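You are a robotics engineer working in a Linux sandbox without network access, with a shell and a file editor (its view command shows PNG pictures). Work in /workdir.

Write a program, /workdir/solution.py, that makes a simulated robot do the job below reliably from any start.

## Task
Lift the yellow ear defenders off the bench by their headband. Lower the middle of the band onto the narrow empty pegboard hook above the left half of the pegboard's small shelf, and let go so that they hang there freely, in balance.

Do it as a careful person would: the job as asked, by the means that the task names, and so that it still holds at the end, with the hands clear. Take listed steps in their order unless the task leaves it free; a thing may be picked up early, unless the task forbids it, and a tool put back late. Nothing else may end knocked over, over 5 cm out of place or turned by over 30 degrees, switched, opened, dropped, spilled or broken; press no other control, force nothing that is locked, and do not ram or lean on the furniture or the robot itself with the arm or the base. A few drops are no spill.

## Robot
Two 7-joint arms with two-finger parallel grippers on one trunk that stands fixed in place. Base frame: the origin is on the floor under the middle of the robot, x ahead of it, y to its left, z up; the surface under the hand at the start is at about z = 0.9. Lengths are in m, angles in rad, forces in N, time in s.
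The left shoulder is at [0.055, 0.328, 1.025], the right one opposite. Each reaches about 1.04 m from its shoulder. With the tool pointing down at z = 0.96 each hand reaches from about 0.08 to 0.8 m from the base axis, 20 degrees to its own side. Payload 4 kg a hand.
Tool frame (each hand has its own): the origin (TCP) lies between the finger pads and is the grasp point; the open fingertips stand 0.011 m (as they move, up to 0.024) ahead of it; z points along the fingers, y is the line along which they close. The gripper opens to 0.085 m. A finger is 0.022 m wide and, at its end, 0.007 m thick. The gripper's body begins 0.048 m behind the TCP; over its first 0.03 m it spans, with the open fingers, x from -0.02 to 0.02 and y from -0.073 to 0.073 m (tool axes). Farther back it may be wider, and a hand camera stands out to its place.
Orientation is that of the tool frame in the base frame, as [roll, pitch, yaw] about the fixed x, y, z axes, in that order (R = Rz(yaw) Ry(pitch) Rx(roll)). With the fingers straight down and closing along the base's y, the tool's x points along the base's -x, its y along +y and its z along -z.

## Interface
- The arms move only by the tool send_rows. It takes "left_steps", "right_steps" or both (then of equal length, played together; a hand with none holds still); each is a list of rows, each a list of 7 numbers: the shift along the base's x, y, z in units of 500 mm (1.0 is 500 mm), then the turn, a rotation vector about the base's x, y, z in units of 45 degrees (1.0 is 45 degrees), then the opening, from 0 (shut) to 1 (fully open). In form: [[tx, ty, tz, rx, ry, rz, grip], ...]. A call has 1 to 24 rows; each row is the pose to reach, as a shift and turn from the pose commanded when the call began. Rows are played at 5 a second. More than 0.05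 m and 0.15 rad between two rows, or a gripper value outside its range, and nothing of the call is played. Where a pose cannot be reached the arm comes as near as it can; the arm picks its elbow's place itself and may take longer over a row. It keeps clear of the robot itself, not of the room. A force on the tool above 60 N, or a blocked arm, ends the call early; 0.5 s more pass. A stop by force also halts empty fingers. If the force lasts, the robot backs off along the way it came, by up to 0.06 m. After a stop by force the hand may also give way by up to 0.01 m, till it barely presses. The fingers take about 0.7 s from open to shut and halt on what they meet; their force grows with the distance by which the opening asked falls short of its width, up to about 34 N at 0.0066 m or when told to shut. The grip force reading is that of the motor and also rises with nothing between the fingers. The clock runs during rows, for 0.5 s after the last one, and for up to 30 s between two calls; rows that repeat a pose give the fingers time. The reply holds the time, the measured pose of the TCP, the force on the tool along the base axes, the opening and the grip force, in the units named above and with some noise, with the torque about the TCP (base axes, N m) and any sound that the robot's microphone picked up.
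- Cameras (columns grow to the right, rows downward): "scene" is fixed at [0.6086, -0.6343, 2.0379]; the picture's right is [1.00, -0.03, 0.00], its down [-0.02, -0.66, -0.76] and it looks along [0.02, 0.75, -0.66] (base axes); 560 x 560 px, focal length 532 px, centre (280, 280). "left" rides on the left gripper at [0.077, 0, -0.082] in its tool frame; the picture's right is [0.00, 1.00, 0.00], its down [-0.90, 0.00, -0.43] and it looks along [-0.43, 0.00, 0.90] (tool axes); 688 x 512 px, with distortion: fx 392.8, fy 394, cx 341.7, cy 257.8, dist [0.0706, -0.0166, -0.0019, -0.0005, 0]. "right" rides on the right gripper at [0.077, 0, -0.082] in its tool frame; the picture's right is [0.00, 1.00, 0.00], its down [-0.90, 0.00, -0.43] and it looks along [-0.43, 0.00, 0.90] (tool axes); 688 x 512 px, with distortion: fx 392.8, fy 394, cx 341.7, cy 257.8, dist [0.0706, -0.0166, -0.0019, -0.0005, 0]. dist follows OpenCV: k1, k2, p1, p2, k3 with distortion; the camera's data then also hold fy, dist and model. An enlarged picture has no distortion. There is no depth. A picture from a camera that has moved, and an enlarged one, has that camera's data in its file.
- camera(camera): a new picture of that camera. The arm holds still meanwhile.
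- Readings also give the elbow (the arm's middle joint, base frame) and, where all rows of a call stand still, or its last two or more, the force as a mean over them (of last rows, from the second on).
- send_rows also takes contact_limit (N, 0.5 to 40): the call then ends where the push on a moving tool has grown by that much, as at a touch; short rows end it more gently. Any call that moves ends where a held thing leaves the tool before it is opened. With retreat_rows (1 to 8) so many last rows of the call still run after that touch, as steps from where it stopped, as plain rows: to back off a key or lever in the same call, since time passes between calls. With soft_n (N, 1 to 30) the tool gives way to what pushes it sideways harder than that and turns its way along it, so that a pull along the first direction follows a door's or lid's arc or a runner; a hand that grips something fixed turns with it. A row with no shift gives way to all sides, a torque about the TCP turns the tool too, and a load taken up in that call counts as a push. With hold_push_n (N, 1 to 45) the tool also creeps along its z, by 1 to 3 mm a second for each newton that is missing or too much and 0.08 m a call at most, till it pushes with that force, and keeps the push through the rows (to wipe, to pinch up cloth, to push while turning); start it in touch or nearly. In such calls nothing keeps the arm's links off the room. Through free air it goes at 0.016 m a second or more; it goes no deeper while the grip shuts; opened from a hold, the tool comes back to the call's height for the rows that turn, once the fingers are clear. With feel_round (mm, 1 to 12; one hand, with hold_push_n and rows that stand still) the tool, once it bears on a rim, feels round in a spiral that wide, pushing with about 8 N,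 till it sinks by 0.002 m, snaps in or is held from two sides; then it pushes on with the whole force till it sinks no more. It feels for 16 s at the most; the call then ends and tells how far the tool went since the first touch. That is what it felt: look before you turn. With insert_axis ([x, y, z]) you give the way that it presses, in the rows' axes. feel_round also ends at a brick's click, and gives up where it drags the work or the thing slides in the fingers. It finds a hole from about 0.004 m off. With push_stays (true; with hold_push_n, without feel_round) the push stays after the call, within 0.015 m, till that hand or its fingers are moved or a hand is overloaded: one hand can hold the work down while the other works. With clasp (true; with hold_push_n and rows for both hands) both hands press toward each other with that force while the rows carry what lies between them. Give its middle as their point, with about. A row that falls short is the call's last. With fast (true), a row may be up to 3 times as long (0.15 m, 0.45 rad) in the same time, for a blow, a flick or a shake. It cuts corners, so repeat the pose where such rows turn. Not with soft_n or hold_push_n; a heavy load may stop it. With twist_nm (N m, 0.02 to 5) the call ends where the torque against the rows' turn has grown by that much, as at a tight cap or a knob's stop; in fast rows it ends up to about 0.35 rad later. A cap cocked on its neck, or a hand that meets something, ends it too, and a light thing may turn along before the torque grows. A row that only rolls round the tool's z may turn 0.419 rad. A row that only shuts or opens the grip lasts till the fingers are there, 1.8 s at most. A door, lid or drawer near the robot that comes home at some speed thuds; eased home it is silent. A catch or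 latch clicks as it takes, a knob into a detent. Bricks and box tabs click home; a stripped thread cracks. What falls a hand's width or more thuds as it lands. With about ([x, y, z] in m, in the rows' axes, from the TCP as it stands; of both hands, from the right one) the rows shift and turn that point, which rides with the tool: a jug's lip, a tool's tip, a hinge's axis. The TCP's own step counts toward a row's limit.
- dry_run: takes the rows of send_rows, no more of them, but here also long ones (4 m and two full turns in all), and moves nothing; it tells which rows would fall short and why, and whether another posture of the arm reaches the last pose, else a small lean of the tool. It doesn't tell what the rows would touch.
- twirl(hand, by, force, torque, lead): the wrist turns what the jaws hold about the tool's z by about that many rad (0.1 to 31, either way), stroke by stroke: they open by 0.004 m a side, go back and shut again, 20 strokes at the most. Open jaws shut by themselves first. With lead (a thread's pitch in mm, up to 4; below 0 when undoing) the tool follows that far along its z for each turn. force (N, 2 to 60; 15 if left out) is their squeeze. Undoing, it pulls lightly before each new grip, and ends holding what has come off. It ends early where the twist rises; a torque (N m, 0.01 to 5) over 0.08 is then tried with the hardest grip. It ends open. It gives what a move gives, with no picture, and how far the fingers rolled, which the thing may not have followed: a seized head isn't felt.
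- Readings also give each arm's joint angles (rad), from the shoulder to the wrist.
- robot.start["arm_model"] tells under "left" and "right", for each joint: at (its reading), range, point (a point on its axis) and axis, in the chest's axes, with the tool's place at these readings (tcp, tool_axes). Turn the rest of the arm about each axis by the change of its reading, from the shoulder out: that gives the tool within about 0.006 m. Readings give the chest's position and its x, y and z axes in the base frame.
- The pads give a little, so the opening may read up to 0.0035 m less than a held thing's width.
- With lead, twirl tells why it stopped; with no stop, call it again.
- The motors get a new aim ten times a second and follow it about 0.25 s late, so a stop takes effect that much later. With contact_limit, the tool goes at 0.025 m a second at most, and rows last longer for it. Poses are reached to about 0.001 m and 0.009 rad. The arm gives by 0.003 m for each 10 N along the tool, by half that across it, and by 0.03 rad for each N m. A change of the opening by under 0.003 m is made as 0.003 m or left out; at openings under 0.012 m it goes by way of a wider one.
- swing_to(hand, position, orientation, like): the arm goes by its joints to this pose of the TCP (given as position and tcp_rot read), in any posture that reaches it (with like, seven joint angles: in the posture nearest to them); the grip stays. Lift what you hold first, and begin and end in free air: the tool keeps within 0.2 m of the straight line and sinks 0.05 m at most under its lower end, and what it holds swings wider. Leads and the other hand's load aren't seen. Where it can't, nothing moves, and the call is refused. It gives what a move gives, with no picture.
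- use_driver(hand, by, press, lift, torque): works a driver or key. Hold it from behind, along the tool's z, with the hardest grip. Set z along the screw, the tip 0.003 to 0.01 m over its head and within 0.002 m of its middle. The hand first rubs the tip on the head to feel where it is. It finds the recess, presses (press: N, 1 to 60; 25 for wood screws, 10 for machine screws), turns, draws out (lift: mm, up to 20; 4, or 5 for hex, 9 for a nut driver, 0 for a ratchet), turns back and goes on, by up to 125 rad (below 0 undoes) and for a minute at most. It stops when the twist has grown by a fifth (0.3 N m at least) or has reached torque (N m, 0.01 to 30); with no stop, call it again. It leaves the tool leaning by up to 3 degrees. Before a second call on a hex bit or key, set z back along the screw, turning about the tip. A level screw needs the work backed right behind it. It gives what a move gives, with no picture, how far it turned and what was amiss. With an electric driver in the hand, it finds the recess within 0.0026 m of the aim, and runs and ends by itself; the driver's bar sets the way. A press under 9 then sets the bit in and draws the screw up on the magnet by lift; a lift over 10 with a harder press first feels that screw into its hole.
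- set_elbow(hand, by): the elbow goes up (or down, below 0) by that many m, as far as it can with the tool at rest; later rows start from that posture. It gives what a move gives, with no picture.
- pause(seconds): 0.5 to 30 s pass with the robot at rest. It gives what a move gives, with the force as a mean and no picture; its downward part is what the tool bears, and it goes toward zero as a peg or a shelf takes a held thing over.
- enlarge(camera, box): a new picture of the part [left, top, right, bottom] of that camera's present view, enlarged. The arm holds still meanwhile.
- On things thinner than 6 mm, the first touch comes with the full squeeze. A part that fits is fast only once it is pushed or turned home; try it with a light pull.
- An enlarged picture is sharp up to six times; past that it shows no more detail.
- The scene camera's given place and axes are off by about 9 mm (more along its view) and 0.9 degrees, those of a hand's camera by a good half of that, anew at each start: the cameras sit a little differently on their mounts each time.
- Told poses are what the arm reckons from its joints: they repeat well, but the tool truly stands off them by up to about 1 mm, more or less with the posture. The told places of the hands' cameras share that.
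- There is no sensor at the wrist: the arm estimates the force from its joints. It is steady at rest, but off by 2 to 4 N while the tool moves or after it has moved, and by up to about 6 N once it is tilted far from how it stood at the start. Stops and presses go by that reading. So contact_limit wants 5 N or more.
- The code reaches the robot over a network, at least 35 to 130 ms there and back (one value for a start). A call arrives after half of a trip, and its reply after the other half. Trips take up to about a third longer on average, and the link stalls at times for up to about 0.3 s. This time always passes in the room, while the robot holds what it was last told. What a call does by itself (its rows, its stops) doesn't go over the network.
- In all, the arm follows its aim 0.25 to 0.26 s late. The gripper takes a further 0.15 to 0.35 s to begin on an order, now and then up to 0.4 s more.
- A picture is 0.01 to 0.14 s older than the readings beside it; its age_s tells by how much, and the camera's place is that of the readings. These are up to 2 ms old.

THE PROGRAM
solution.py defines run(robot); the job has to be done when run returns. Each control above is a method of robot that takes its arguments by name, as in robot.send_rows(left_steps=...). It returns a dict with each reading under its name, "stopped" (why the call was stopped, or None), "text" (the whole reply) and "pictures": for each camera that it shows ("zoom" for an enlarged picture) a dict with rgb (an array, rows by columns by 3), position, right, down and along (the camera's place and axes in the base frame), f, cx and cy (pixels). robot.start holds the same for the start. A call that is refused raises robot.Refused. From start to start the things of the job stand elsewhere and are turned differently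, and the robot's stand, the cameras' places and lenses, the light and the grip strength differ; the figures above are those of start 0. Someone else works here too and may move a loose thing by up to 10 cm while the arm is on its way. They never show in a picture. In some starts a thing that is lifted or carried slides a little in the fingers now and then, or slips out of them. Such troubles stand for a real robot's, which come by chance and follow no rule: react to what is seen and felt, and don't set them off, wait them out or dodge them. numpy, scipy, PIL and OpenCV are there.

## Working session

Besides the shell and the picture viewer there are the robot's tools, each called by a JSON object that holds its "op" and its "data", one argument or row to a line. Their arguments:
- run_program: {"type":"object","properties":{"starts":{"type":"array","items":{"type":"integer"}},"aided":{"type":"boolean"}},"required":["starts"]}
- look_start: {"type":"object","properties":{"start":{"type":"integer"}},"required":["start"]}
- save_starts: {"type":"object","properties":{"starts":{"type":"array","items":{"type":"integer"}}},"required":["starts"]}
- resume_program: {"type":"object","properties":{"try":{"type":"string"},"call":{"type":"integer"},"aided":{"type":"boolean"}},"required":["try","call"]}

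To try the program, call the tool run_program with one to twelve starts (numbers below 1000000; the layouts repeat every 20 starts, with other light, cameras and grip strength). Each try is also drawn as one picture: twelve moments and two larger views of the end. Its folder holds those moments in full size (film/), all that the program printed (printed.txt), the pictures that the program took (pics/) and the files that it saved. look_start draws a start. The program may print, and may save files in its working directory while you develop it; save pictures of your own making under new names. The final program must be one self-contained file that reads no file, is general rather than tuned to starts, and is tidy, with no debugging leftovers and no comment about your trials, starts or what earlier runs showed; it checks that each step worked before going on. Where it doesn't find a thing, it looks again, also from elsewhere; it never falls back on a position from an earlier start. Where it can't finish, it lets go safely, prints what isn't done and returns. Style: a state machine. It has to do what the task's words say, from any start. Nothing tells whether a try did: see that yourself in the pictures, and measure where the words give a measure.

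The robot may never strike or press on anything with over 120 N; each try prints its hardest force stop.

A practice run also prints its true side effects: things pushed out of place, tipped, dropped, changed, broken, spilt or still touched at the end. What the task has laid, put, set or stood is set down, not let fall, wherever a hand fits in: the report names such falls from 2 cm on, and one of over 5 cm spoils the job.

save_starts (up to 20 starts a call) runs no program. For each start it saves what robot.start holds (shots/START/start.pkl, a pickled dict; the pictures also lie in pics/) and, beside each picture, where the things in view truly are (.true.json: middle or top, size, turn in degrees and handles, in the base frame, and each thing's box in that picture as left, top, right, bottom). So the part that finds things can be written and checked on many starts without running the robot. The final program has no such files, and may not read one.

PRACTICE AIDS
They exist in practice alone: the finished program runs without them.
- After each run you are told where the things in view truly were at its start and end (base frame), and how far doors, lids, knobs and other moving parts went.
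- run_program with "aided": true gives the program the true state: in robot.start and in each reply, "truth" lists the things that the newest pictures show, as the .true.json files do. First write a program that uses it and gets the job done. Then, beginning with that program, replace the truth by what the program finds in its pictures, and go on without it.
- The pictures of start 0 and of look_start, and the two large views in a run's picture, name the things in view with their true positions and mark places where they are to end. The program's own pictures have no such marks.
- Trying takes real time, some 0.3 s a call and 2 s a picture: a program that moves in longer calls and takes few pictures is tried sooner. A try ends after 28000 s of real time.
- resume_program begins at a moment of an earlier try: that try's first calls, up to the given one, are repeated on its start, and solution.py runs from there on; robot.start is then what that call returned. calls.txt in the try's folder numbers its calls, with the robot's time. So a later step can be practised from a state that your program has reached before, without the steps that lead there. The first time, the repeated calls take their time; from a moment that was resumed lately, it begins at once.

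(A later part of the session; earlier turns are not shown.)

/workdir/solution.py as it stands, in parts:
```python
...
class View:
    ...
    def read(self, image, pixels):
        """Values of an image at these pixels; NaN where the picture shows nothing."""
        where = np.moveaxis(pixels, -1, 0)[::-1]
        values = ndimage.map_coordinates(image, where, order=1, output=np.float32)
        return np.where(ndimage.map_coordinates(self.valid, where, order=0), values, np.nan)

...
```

View /workdir/runs/014_start40/film.png

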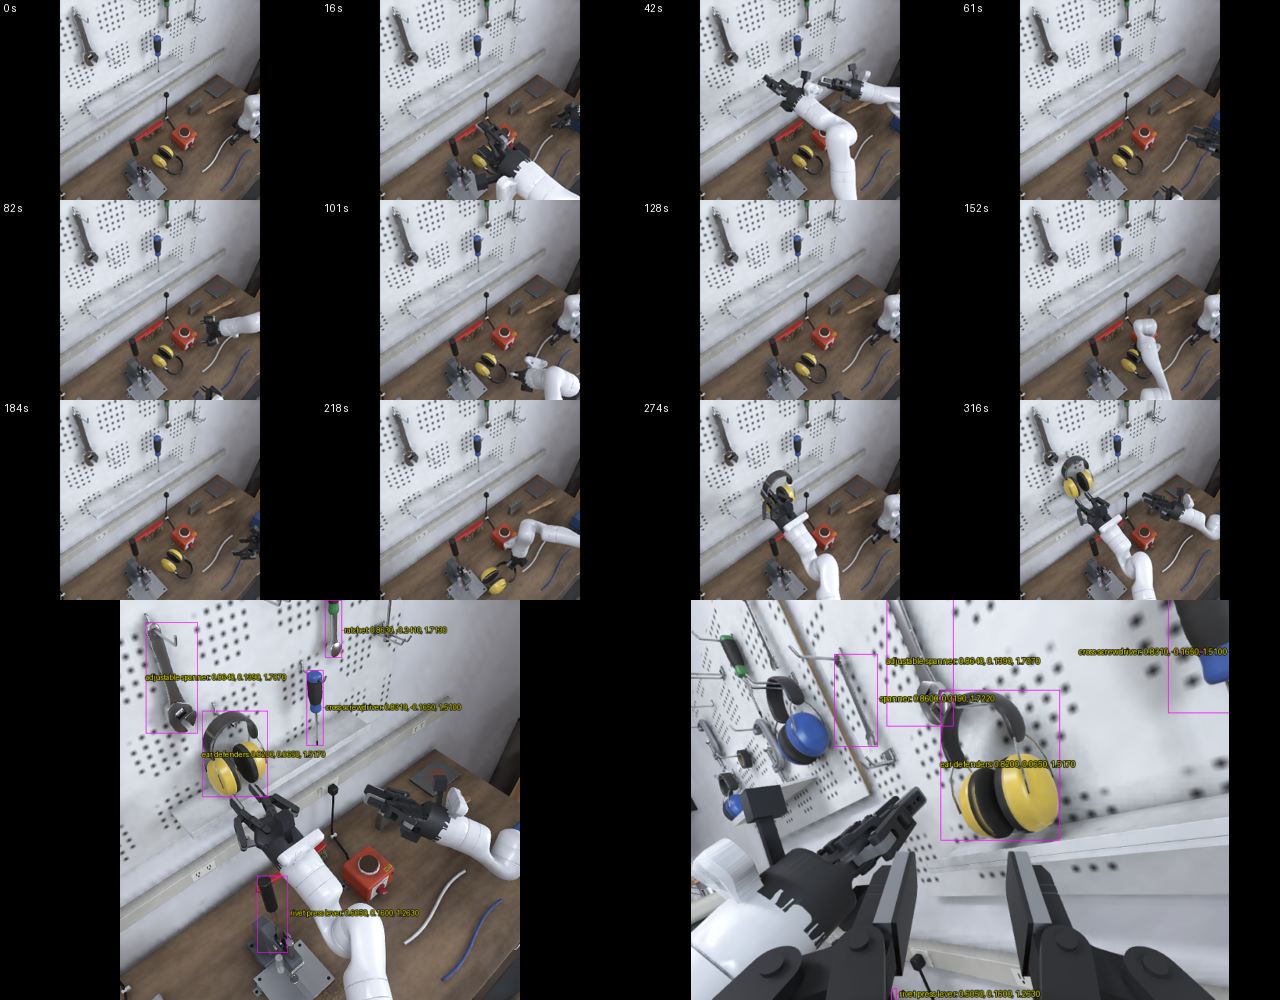

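{"op": "run_program", "data": {
  "starts": [50,51,52,53,54,55,56,57,58,59]
}}

```text
start 50: the program ran to its end; ended at 194 s after 110 calls; force stops 0; side effects: none; picture: runs/015_start50/film.png
truly, at the start (base frame, m): ear defenders middle [0.568, -0.025, 0.941], turned 106.0 degrees; bottom second west pegboard hook top [0.828, 0.064, 1.603], turned -90.0 degrees; copper rivet middle [0.351, 0.322, 0.908], turned 90.0 degrees; copper rivet middle [0.35, 0.361, 0.908], turned 90.0 degrees; parts tray middle [0.33, 0.32, 0.909], turned -90.0 degrees; copper rivet middle [0.351, 0.28, 0.908], turned 90.0 degrees; rope length middle [0.43, -0.32, 0.905]; copper rivet middle [0.309, 0.318, 0.908], turned 90.0 degrees; copper rivet middle [0.309, 0.361, 0.908], turned 90.0 degrees; copper rivet middle [0.308, 0.281, 0.908], turned 90.0 degrees; rope length middle [0.29, -0.32, 0.905]; rivet press ram middle [0.55, 0.16, 1.079], slid to -0.0 (shut 0.0, open 0.066); rope end sealer power switch middle [0.57, -0.212, 0.945], turned to -0.0 degrees (shut 0.0, open 90.0); salt-crusted hinge middle [0.37, 0.54, 0.914], turned -90.0 degrees; rivet press lever middle [0.605, 0.16, 1.263], turned to -0.0 degrees (shut 0.0, open 76.0); leather strap middle [0.413, 0.07, 0.902], turned -92.0 degrees
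truly, at the end (base frame, m): ear defenders middle [0.82, 0.065, 1.517], turned -90.0 degrees; bottom second west pegboard hook top [0.828, 0.064, 1.603], turned -90.0 degrees; adjustable spanner middle [0.864, 0.139, 1.707], turned -175.0 degrees; rivet press lever middle [0.605, 0.16, 1.263], turned to -0.0 degrees (shut 0.0, open 76.0); cross screwdriver middle [0.831, -0.165, 1.51], turned -42.0 degrees; spanner middle [0.86, 0.319, 1.722], turned 168.0 degrees; ratchet middle [0.863, -0.241, 1.713], turned -180.0 degrees
truly, parts that move: rivet press ram slides from 0 (shut) to 66 (open) mm: -0 at the start, -0 to -0 on the way, -0 at the end; rope end sealer power switch turns from 0 (shut) to 90 (open) degrees: -0 at the start, -0 to -0 on the way, -0 at the end; rivet press lever turns from 0 (shut) to 76 (open) degrees: -0 at the start, -0 to -0 on the way, -0 at the end; ultrasonic cleaner lid turns from 0 (shut) to 100 (open) degrees: -0 at the start, -0 to -0 on the way, -0 at the end; frame bench third drawer slides from 0 (shut) to 320 (open) mm: 0 at the start, 0 to 0 on the way, 0 at the end
Done: the defenders hang 0.0 mm off the band's middle.

start 51: the program ran to its end; ended at 149 s after 85 calls; force stops 0; side effects: none; picture: runs/015_start51/film.png
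truly, at the start (base frame, m): ear defenders middle [0.504, -0.06, 0.941], turned -84.0 degrees; bottom second west pegboard hook top [0.828, 0.064, 1.603], turned -90.0 degrees; copper rivet middle [0.351, 0.322, 0.908], turned 90.0 degrees; copper rivet middle [0.35, 0.361, 0.908], turned 90.0 degrees; parts tray middle [0.33, 0.32, 0.909], turned -90.0 degrees; copper rivet middle [0.351, 0.28, 0.908], turned 90.0 degrees; rope length middle [0.43, -0.32, 0.905]; copper rivet middle [0.309, 0.318, 0.908], turned 90.0 degrees; copper rivet middle [0.309, 0.361, 0.908], turned 90.0 degrees; copper rivet middle [0.308, 0.281, 0.908], turned 90.0 degrees; rope length middle [0.29, -0.32, 0.905]; rivet press ram middle [0.55, 0.16, 1.079], slid to -0.0 (shut 0.0, open 0.066); rope end sealer power switch middle [0.57, -0.212, 0.945], turned to -0.0 degrees (shut 0.0, open 90.0); salt-crusted hinge middle [0.37, 0.54, 0.914], turned -90.0 degrees; rivet press lever middle [0.605, 0.16, 1.263], turned to -0.0 degrees (shut 0.0, open 76.0); leather strap middle [0.347, 0.07, 0.902], turned -92.0 degrees
truly, at the end (base frame, m): ear defenders middle [0.819, 0.065, 1.517], turned -91.0 degrees; bottom second west pegboard hook top [0.828, 0.064, 1.603], turned -90.0 degrees; adjustable spanner middle [0.864, 0.139, 1.707], turned -175.0 degrees; rivet press lever middle [0.605, 0.16, 1.263], turned to -0.0 degrees (shut 0.0, open 76.0); cross screwdriver middle [0.831, -0.165, 1.51], turned -42.0 degrees; spanner middle [0.86, 0.319, 1.722], turned 168.0 degrees; ratchet middle [0.863, -0.241, 1.713], turned -180.0 degrees
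truly, parts that move: rivet press ram slides from 0 (shut) to 66 (open) mm: -0 at the start, -0 to -0 on the way, -0 at the end; rope end sealer power switch turns from 0 (shut) to 90 (open) degrees: -0 at the start, -0 to -0 on the way, -0 at the end; rivet press lever turns from 0 (shut) to 76 (open) degrees: -0 at the start, -0 to -0 on the way, -0 at the end; ultrasonic cleaner lid turns from 0 (shut) to 100 (open) degrees: -0 at the start, -0 to -0 on the way, -0 at the end
Done: the defenders hang 0.6 mm off the band's middle.

start 52: the program ran to its end; ended at 272 s after 135 calls; force stops 0; side effects: none; picture: runs/015_start52/film.png
truly, at the start (base frame, m): ear defenders middle [0.679, -0.015, 0.941], turned 172.0 degrees; bottom second west pegboard hook top [0.828, 0.064, 1.603], turned -90.0 degrees; copper rivet middle [0.351, 0.322, 0.908], turned 90.0 degrees; copper rivet middle [0.35, 0.361, 0.908], turned 90.0 degrees; parts tray middle [0.33, 0.32, 0.909], turned -90.0 degrees; copper rivet middle [0.351, 0.28, 0.908], turned 90.0 degrees; rope length middle [0.43, -0.32, 0.905]; copper rivet middle [0.309, 0.318, 0.908], turned 90.0 degrees; copper rivet middle [0.309, 0.361, 0.908], turned 90.0 degrees; copper rivet middle [0.308, 0.281, 0.908], turned 90.0 degrees; rope length middle [0.29, -0.32, 0.905]; rivet press ram middle [0.55, 0.16, 1.079], slid to -0.0 (shut 0.0, open 0.066); rope end sealer power switch middle [0.57, -0.212, 0.945], turned to -0.0 degrees (shut 0.0, open 90.0); salt-crusted hinge middle [0.37, 0.54, 0.914], turned -90.0 degrees; rivet press lever middle [0.605, 0.16, 1.263], turned to -0.0 degrees (shut 0.0, open 76.0); leather strap middle [0.436, 0.07, 0.902], turned -92.0 degrees
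truly, at the end (base frame, m): ear defenders middle [0.818, 0.064, 1.517], turned -89.0 degrees; bottom second west pegboard hook top [0.828, 0.064, 1.603], turned -90.0 degrees; adjustable spanner middle [0.864, 0.139, 1.707], turned -175.0 degrees; rivet press lever middle [0.605, 0.16, 1.263], turned to -0.0 degrees (shut 0.0, open 76.0); cross screwdriver middle [0.831, -0.165, 1.51], turned -42.0 degrees; spanner middle [0.86, 0.319, 1.722], turned 168.0 degrees; ratchet middle [0.863, -0.241, 1.713], turned -180.0 degrees
truly, parts that move: rivet press ram slides from 0 (shut) to 66 (open) mm: -0 at the start, -0 to -0 on the way, -0 at the end; rope end sealer power switch turns from 0 (shut) to 90 (open) degrees: -0 at the start, -0 to -0 on the way, -0 at the end; rivet press lever turns from 0 (shut) to 76 (open) degrees: -0 at the start, -0 to -0 on the way, -0 at the end; ultrasonic cleaner start button slides from 0 (shut) to 4 (open) mm: -0 at the start, -0 to -0 on the way, -0 at the end; frame bench third drawer slides from 0 (shut) to 320 (open) mm: 0 at the start, 0 to 0 on the way, 0 at the end
reach_for_band: the defenders are no longer where they lay
Done: the defenders hang 0.1 mm off the band's middle.

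start 53: the program ran to its end; ended at 198 s after 98 calls; force stops 0; side effects: none; picture: runs/015_start53/film.png
truly, at the start (base frame, m): ear defenders middle [0.6, -0.05, 0.941], turned 85.0 degrees; bottom second west pegboard hook top [0.828, 0.064, 1.603], turned -90.0 degrees; copper rivet middle [0.351, 0.322, 0.908], turned 90.0 degrees; copper rivet middle [0.35, 0.361, 0.908], turned 90.0 degrees; parts tray middle [0.33, 0.32, 0.909], turned -90.0 degrees; copper rivet middle [0.351, 0.28, 0.908], turned 90.0 degrees; rope length middle [0.43, -0.32, 0.905]; copper rivet middle [0.309, 0.318, 0.908], turned 90.0 degrees; copper rivet middle [0.309, 0.361, 0.908], turned 90.0 degrees; copper rivet middle [0.308, 0.281, 0.908], turned 90.0 degrees; rope length middle [0.29, -0.32, 0.905]; rivet press ram middle [0.55, 0.16, 1.079], slid to -0.0 (shut 0.0, open 0.066); rope end sealer power switch middle [0.57, -0.212, 0.945], turned to -0.0 degrees (shut 0.0, open 90.0); salt-crusted hinge middle [0.37, 0.54, 0.914], turned -90.0 degrees; rivet press lever middle [0.605, 0.16, 1.263], turned to -0.0 degrees (shut 0.0, open 76.0); leather strap middle [0.356, 0.07, 0.902], turned -92.0 degrees
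truly, at the end (base frame, m): ear defenders middle [0.82, 0.065, 1.517], turned -90.0 degrees; bottom second west pegboard hook top [0.828, 0.064, 1.603], turned -90.0 degrees; adjustable spanner middle [0.864, 0.139, 1.707], turned -175.0 degrees; cross screwdriver middle [0.831, -0.165, 1.51], turned -42.0 degrees; rivet press lever middle [0.605, 0.16, 1.263], turned to -0.0 degrees (shut 0.0, open 76.0); spanner middle [0.86, 0.319, 1.722], turned 168.0 degrees; ratchet middle [0.863, -0.241, 1.713], turned -180.0 degrees
truly, parts that move: rivet press ram slides from 0 (shut) to 66 (open) mm: -0 at the start, -0 to -0 on the way, -0 at the end; rope end sealer power switch turns from 0 (shut) to 90 (open) degrees: -0 at the start, -0 to -0 on the way, -0 at the end; rivet press lever turns from 0 (shut) to 76 (open) degrees: -0 at the start, -0 to -0 on the way, -0 at the end; bench vice jaw slides from -20 (shut) to 31 (open) mm: -0 at the start, -0 to -0 on the way, -0 at the end
Done: the defenders hang 1.1 mm off the band's middle.

start 54: the program ran to its end; ended at 188 s after 105 calls; force stops 0; side effects: none; picture: runs/015_start54/film.png
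truly, at the start (base frame, m): ear defenders middle [0.58, -0.038, 0.941], turned 176.0 degrees; bottom second west pegboard hook top [0.828, 0.064, 1.603], turned -90.0 degrees; copper rivet middle [0.351, 0.322, 0.908], turned 90.0 degrees; copper rivet middle [0.35, 0.361, 0.908], turned 90.0 degrees; parts tray middle [0.33, 0.32, 0.909], turned -90.0 degrees; copper rivet middle [0.351, 0.28, 0.908], turned 90.0 degrees; rope length middle [0.43, -0.32, 0.905]; copper rivet middle [0.309, 0.318, 0.908], turned 90.0 degrees; copper rivet middle [0.309, 0.361, 0.908], turned 90.0 degrees; copper rivet middle [0.308, 0.281, 0.908], turned 90.0 degrees; rope length middle [0.29, -0.32, 0.905]; rivet press ram middle [0.55, 0.16, 1.079], slid to -0.0 (shut 0.0, open 0.066); ultrasonic cleaner start button middle [0.535, 0.5, 0.95], slid to -0.0 (shut 0.0, open 0.004); rope end sealer power switch middle [0.57, -0.212, 0.945], turned to -0.0 degrees (shut 0.0, open 90.0); salt-crusted hinge middle [0.37, 0.54, 0.914], turned -90.0 degrees; rivet press lever middle [0.605, 0.16, 1.263], turned to -0.0 degrees (shut 0.0, open 76.0)
truly, at the end (base frame, m): ear defenders middle [0.822, 0.065, 1.517], turned -90.0 degrees; bottom second west pegboard hook top [0.828, 0.064, 1.603], turned -90.0 degrees; adjustable spanner middle [0.864, 0.139, 1.707], turned -175.0 degrees; cross screwdriver middle [0.831, -0.165, 1.51], turned -42.0 degrees; rivet press lever middle [0.605, 0.16, 1.263], turned to -0.0 degrees (shut 0.0, open 76.0); spanner middle [0.86, 0.319, 1.722], turned 168.0 degrees; ratchet middle [0.863, -0.241, 1.713], turned -180.0 degrees
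truly, parts that move: rivet press ram slides from 0 (shut) to 66 (open) mm: -0 at the start, -0 to -0 on the way, -0 at the end; ultrasonic cleaner start button slides from 0 (shut) to 4 (open) mm: -0 at the start, -0 to -0 on the way, -0 at the end; rope end sealer power switch turns from 0 (shut) to 90 (open) degrees: -0 at the start, -0 to -0 on the way, -0 at the end; rivet press lever turns from 0 (shut) to 76 (open) degrees: -0 at the start, -0 to -0 on the way, -0 at the end; ultrasonic cleaner lid turns from 0 (shut) to 100 (open) degrees: -0 at the start, -0 to -0 on the way, -0 at the end
Done: the defenders hang 1.2 mm off the band's middle.

start 55: the program ran to its end; ended at 181 s after 95 calls; force stops 0; side effects: none; picture: runs/015_start55/film.png
truly, at the start (base frame, m): ear defenders middle [0.539, -0.003, 0.941], turned 79.0 degrees; bottom second west pegboard hook top [0.828, 0.114, 1.603], turned -90.0 degrees; rivet press ram middle [0.55, 0.21, 1.079], slid to -0.0 (shut 0.0, open 0.066); copper rivet middle [0.351, 0.33, 0.908], turned 90.0 degrees; copper rivet middle [0.351, 0.372, 0.908], turned 90.0 degrees; copper rivet middle [0.308, 0.331, 0.908], turned 90.0 degrees; parts tray middle [0.33, 0.37, 0.909], turned -90.0 degrees; copper rivet middle [0.309, 0.368, 0.908], turned 90.0 degrees; copper rivet middle [0.35, 0.411, 0.908], turned 90.0 degrees; rope length middle [0.43, -0.27, 0.905]; copper rivet middle [0.309, 0.411, 0.908], turned 90.0 degrees; rope length middle [0.29, -0.27, 0.905]; rivet press lever middle [0.605, 0.21, 1.263], turned to -0.0 degrees (shut 0.0, open 76.0); leather strap middle [0.394, 0.12, 0.902], turned -92.0 degrees; rope end sealer power switch middle [0.57, -0.162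, 0.945], turned to -0.0 degrees (shut 0.0, open 90.0); ultrasonic cleaner start button middle [0.535, 0.55, 0.95], slid to -0.0 (shut 0.0, open 0.004)
truly, at the end (base frame, m): ear defenders middle [0.82, 0.115, 1.517], turned -90.0 degrees; bottom second west pegboard hook top [0.828, 0.114, 1.603], turned -90.0 degrees; adjustable spanner middle [0.864, 0.189, 1.707], turned -175.0 degrees; cross screwdriver middle [0.831, -0.115, 1.51], turned -42.0 degrees; rivet press lever middle [0.605, 0.21, 1.263], turned to -0.0 degrees (shut 0.0, open 76.0); spanner middle [0.86, 0.369, 1.722], turned 168.0 degrees; ratchet middle [0.863, -0.191, 1.713], turned -180.0 degrees
truly, parts that move: rivet press ram slides from 0 (shut) to 66 (open) mm: -0 at the start, -0 to -0 on the way, -0 at the end; rivet press lever turns from 0 (shut) to 76 (open) degrees: -0 at the start, -0 to -0 on the way, -0 at the end; rope end sealer power switch turns from 0 (shut) to 90 (open) degrees: -0 at the start, -0 to -0 on the way, -0 at the end; ultrasonic cleaner start button slides from 0 (shut) to 4 (open) mm: -0 at the start, -0 to -0 on the way, -0 at the end
Done: the defenders hang 0.1 mm off the band's middle.

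start 56: the program ran to its end; ended at 292 s after 152 calls; force stops 0; side effects: none; picture: runs/015_start56/film.png
truly, at the start (base frame, m): ear defenders middle [0.562, -0.009, 0.941], turned 118.0 degrees; bottom second west pegboard hook top [0.828, 0.064, 1.603], turned -90.0 degrees; copper rivet middle [0.351, 0.322, 0.908], turned 90.0 degrees; copper rivet middle [0.35, 0.361, 0.908], turned 90.0 degrees; parts tray middle [0.33, 0.32, 0.909], turned -90.0 degrees; copper rivet middle [0.351, 0.28, 0.908], turned 90.0 degrees; rope length middle [0.43, -0.32, 0.905]; copper rivet middle [0.309, 0.318, 0.908], turned 90.0 degrees; copper rivet middle [0.309, 0.361, 0.908], turned 90.0 degrees; copper rivet middle [0.308, 0.281, 0.908], turned 90.0 degrees; rope length middle [0.29, -0.32, 0.905]; rivet press ram middle [0.55, 0.16, 1.079], slid to -0.0 (shut 0.0, open 0.066); ultrasonic cleaner start button middle [0.535, 0.5, 0.95], slid to -0.0 (shut 0.0, open 0.004); rope end sealer power switch middle [0.57, -0.212, 0.945], turned to -0.0 degrees (shut 0.0, open 90.0); salt-crusted hinge middle [0.37, 0.54, 0.914], turned -90.0 degrees; rivet press lever middle [0.605, 0.16, 1.263], turned to -0.0 degrees (shut 0.0, open 76.0)
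truly, at the end (base frame, m): ear defenders middle [0.82, 0.065, 1.517], turned -89.0 degrees; bottom second west pegboard hook top [0.828, 0.064, 1.603], turned -90.0 degrees; adjustable spanner middle [0.864, 0.139, 1.707], turned -175.0 degrees; cross screwdriver middle [0.831, -0.165, 1.51], turned -42.0 degrees; rivet press lever middle [0.605, 0.16, 1.263], turned to -0.0 degrees (shut 0.0, open 76.0); spanner middle [0.86, 0.319, 1.722], turned 168.0 degrees
truly, parts that move: rivet press ram slides from 0 (shut) to 66 (open) mm: -0 at the start, -0 to -0 on the way, -0 at the end; ultrasonic cleaner start button slides from 0 (shut) to 4 (open) mm: -0 at the start, -0 to -0 on the way, -0 at the end; rope end sealer power switch turns from 0 (shut) to 90 (open) degrees: -0 at the start, -0 to -0 on the way, -0 at the end; rivet press lever turns from 0 (shut) to 76 (open) degrees: -0 at the start, -0 to -0 on the way, -0 at the end; ultrasonic cleaner lid turns from 0 (shut) to 100 (open) degrees: -0 at the start, -0 to -0 on the way, -0 at the end
set_down: the left arm was stopped: stopped (left hand): the held thing left the tool; the commanded pose is now the measured one
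set_down: the defenders are not in the hand
Done: the defenders hang 0.8 mm off the band's middle.

start 57: the program ran to its end; ended at 150 s after 87 calls; force stops 0; side effects: none; picture: runs/015_start57/film.png
truly, at the start (base frame, m): ear defenders middle [0.521, -0.037, 0.941], turned -116.0 degrees; bottom second west pegboard hook top [0.828, 0.064, 1.603], turned -90.0 degrees; copper rivet middle [0.351, 0.322, 0.908], turned 90.0 degrees; copper rivet middle [0.35, 0.361, 0.908], turned 90.0 degrees; parts tray middle [0.33, 0.32, 0.909], turned -90.0 degrees; copper rivet middle [0.351, 0.28, 0.908], turned 90.0 degrees; rope length middle [0.43, -0.32, 0.905]; copper rivet middle [0.309, 0.318, 0.908], turned 90.0 degrees; copper rivet middle [0.309, 0.361, 0.908], turned 90.0 degrees; copper rivet middle [0.308, 0.281, 0.908], turned 90.0 degrees; rope length middle [0.29, -0.32, 0.905]; rivet press ram middle [0.55, 0.16, 1.079], slid to -0.0 (shut 0.0, open 0.066); rope end sealer power switch middle [0.57, -0.212, 0.945], turned to -0.0 degrees (shut 0.0, open 90.0); salt-crusted hinge middle [0.37, 0.54, 0.914], turned -90.0 degrees; rivet press lever middle [0.605, 0.16, 1.263], turned to -0.0 degrees (shut 0.0, open 76.0); leather strap middle [0.358, 0.07, 0.902], turned -92.0 degrees
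truly, at the end (base frame, m): ear defenders middle [0.82, 0.065, 1.517], turned -90.0 degrees; bottom second west pegboard hook top [0.828, 0.064, 1.603], turned -90.0 degrees; adjustable spanner middle [0.864, 0.139, 1.707], turned -175.0 degrees; rivet press lever middle [0.605, 0.16, 1.263], turned to -0.0 degrees (shut 0.0, open 76.0); cross screwdriver middle [0.831, -0.165, 1.51], turned -42.0 degrees; spanner middle [0.86, 0.319, 1.722], turned 168.0 degrees; ratchet middle [0.863, -0.241, 1.713], turned -180.0 degrees
truly, parts that move: rivet press ram slides from 0 (shut) to 66 (open) mm: -0 at the start, -0 to -0 on the way, -0 at the end; rope end sealer power switch turns from 0 (shut) to 90 (open) degrees: -0 at the start, -0 to -0 on the way, -0 at the end; rivet press lever turns from 0 (shut) to 76 (open) degrees: -0 at the start, -0 to -0 on the way, -0 at the end; bench vice jaw slides from -20 (shut) to 31 (open) mm: -0 at the start, -0 to -0 on the way, -0 at the end
Done: the defenders hang 0.4 mm off the band's middle.

start 58: the program ran to its end; ended at 189 s after 104 calls; force stops 0; side effects: none; picture: runs/015_start58/film.png
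truly, at the start (base frame, m): ear defenders middle [0.572, -0.058, 0.941], turned -86.0 degrees; bottom second west pegboard hook top [0.828, 0.064, 1.603], turned -90.0 degrees; copper rivet middle [0.351, 0.322, 0.908], turned 90.0 degrees; copper rivet middle [0.35, 0.361, 0.908], turned 90.0 degrees; parts tray middle [0.33, 0.32, 0.909], turned -90.0 degrees; copper rivet middle [0.351, 0.28, 0.908], turned 90.0 degrees; rope length middle [0.43, -0.32, 0.905]; copper rivet middle [0.309, 0.318, 0.908], turned 90.0 degrees; copper rivet middle [0.309, 0.361, 0.908], turned 90.0 degrees; copper rivet middle [0.308, 0.281, 0.908], turned 90.0 degrees; rope length middle [0.29, -0.32, 0.905]; rivet press ram middle [0.55, 0.16, 1.079], slid to -0.0 (shut 0.0, open 0.066); rope end sealer power switch middle [0.57, -0.212, 0.945], turned to -0.0 degrees (shut 0.0, open 90.0); salt-crusted hinge middle [0.37, 0.54, 0.914], turned -90.0 degrees; rivet press lever middle [0.605, 0.16, 1.263], turned to -0.0 degrees (shut 0.0, open 76.0); salt-crusted hinge middle [0.37, 0.64, 0.914], turned -90.0 degrees
truly, at the end (base frame, m): ear defenders middle [0.819, 0.065, 1.517], turned -90.0 degrees; bottom second west pegboard hook top [0.828, 0.064, 1.603], turned -90.0 degrees; adjustable spanner middle [0.864, 0.139, 1.707], turned -175.0 degrees; rivet press lever middle [0.605, 0.16, 1.263], turned to -0.0 degrees (shut 0.0, open 76.0); cross screwdriver middle [0.831, -0.165, 1.51], turned -42.0 degrees; spanner middle [0.86, 0.319, 1.722], turned 168.0 degrees; ratchet middle [0.863, -0.241, 1.713], turned -180.0 degrees
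truly, parts that move: rivet press ram slides from 0 (shut) to 66 (open) mm: -0 at the start, -0 to -0 on the way, -0 at the end; rope end sealer power switch turns from 0 (shut) to 90 (open) degrees: -0 at the start, -0 to -0 on the way, -0 at the end; rivet press lever turns from 0 (shut) to 76 (open) degrees: -0 at the start, -0 to -0 on the way, -0 at the end; bench vice jaw slides from -20 (shut) to 31 (open) mm: -0 at the start, -0 to -0 on the way, -0 at the end
reach_for_band: the defenders are no longer where they lay
Done: the defenders hang 0.3 mm off the band's middle.

start 59: the program ran to its end; ended at 153 s after 86 calls; force stops 0; side effects: none; picture: runs/015_start59/film.png
truly, at the start (base frame, m): ear defenders middle [0.611, -0.036, 0.941], turned 33.0 degrees; bottom second west pegboard hook top [0.828, 0.064, 1.603], turned -90.0 degrees; copper rivet middle [0.351, 0.322, 0.908], turned 90.0 degrees; copper rivet middle [0.35, 0.361, 0.908], turned 90.0 degrees; parts tray middle [0.33, 0.32, 0.909], turned -90.0 degrees; copper rivet middle [0.351, 0.28, 0.908], turned 90.0 degrees; rope length middle [0.43, -0.32, 0.905]; copper rivet middle [0.309, 0.318, 0.908], turned 90.0 degrees; copper rivet middle [0.309, 0.361, 0.908], turned 90.0 degrees; copper rivet middle [0.308, 0.281, 0.908], turned 90.0 degrees; rope length middle [0.29, -0.32, 0.905]; rivet press ram middle [0.55, 0.16, 1.079], slid to -0.0 (shut 0.0, open 0.066); ultrasonic cleaner start button middle [0.535, 0.5, 0.95], slid to -0.0 (shut 0.0, open 0.004); rope end sealer power switch middle [0.57, -0.212, 0.945], turned to -0.0 degrees (shut 0.0, open 90.0); salt-crusted hinge middle [0.37, 0.54, 0.914], turned -90.0 degrees; rivet press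 lever middle [0.605, 0.16, 1.263], turned to -0.0 degrees (shut 0.0, open 76.0)
truly, at the end (base frame, m): ear defenders middle [0.82, 0.064, 1.517], turned -89.0 degrees; bottom second west pegboard hook top [0.828, 0.064, 1.603], turned -90.0 degrees; adjustable spanner middle [0.864, 0.139, 1.707], turned -175.0 degrees; cross screwdriver middle [0.831, -0.165, 1.51], turned -42.0 degrees; spanner middle [0.86, 0.319, 1.722], turned 168.0 degrees; rivet press lever middle [0.605, 0.16, 1.263], turned to -0.0 degrees (shut 0.0, open 76.0); ratchet middle [0.863, -0.241, 1.713], turned -180.0 degrees
truly, parts that move: rivet press ram slides from 0 (shut) to 66 (open) mm: -0 at the start, -0 to -0 on the way, -0 at the end; ultrasonic cleaner start button slides from 0 (shut) to 4 (open) mm: -0 at the start, -0 to -0 on the way, -0 at the end; rope end sealer power switch turns from 0 (shut) to 90 (open) degrees: -0 at the start, -0 to -0 on the way, -0 at the end; rivet press lever turns from 0 (shut) to 76 (open) degrees: -0 at the start, -0 to -0 on the way, -0 at the end; bench vice jaw slides from -20 (shut) to 31 (open) mm: -0 at the start, -0 to -0 on the way, -0 at the end
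Done: the defenders hang 0.6 mm off the band's middle.
```

```bash
cd /workdir && md5sum solution.py && wc -l solution.py && python3 -c "import ast;ast.parse(open('solution.py').read());print('ok')" && grep -nE "open\(|truth|pickle|imwrite|\.save\(" solution.py; ls runs | tail -22; echo; cat runs/015_start56/printed.txt
```

```text
9e8a158494b2f65a410eb21343a3fedd  solution.py
1622 solution.py
ok
013_start7
013_start8
014_start40
014_start41
014_start42
014_start43
014_start44
014_start45
014_start46
014_start47
014_start48
014_start49
015_start50
015_start51
015_start52
015_start53
015_start54
015_start55
015_start56
015_start57
015_start58
015_start59

set_down: the left arm was stopped: stopped (left hand): the held thing left the tool; the commanded pose is now the measured one
set_down: the defenders are not in the hand
Done: the defenders hang 0.8 mm off the band's middle.
```

View /workdir/runs/015_start56/film.png

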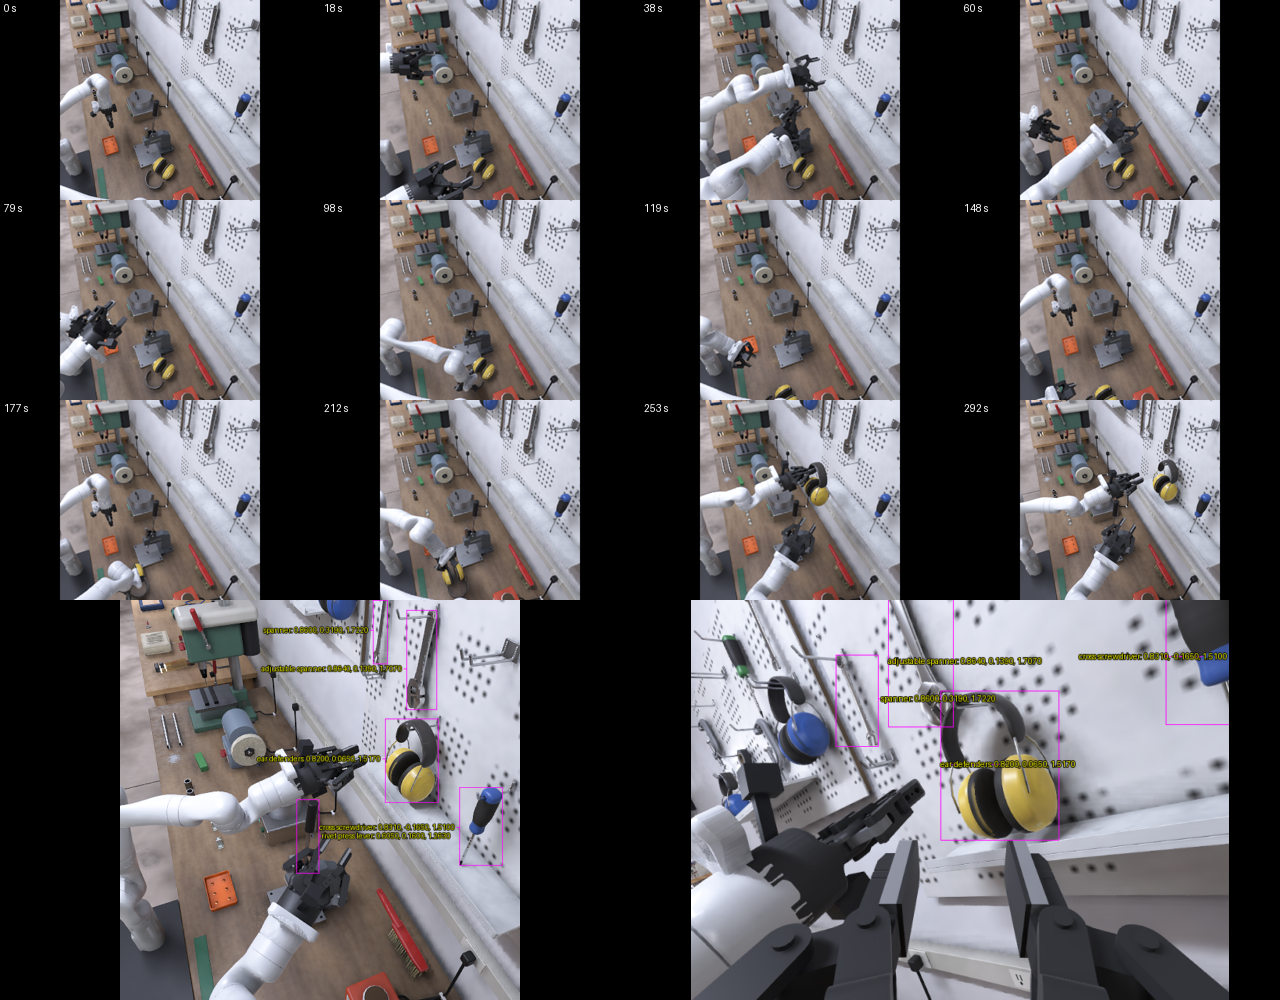

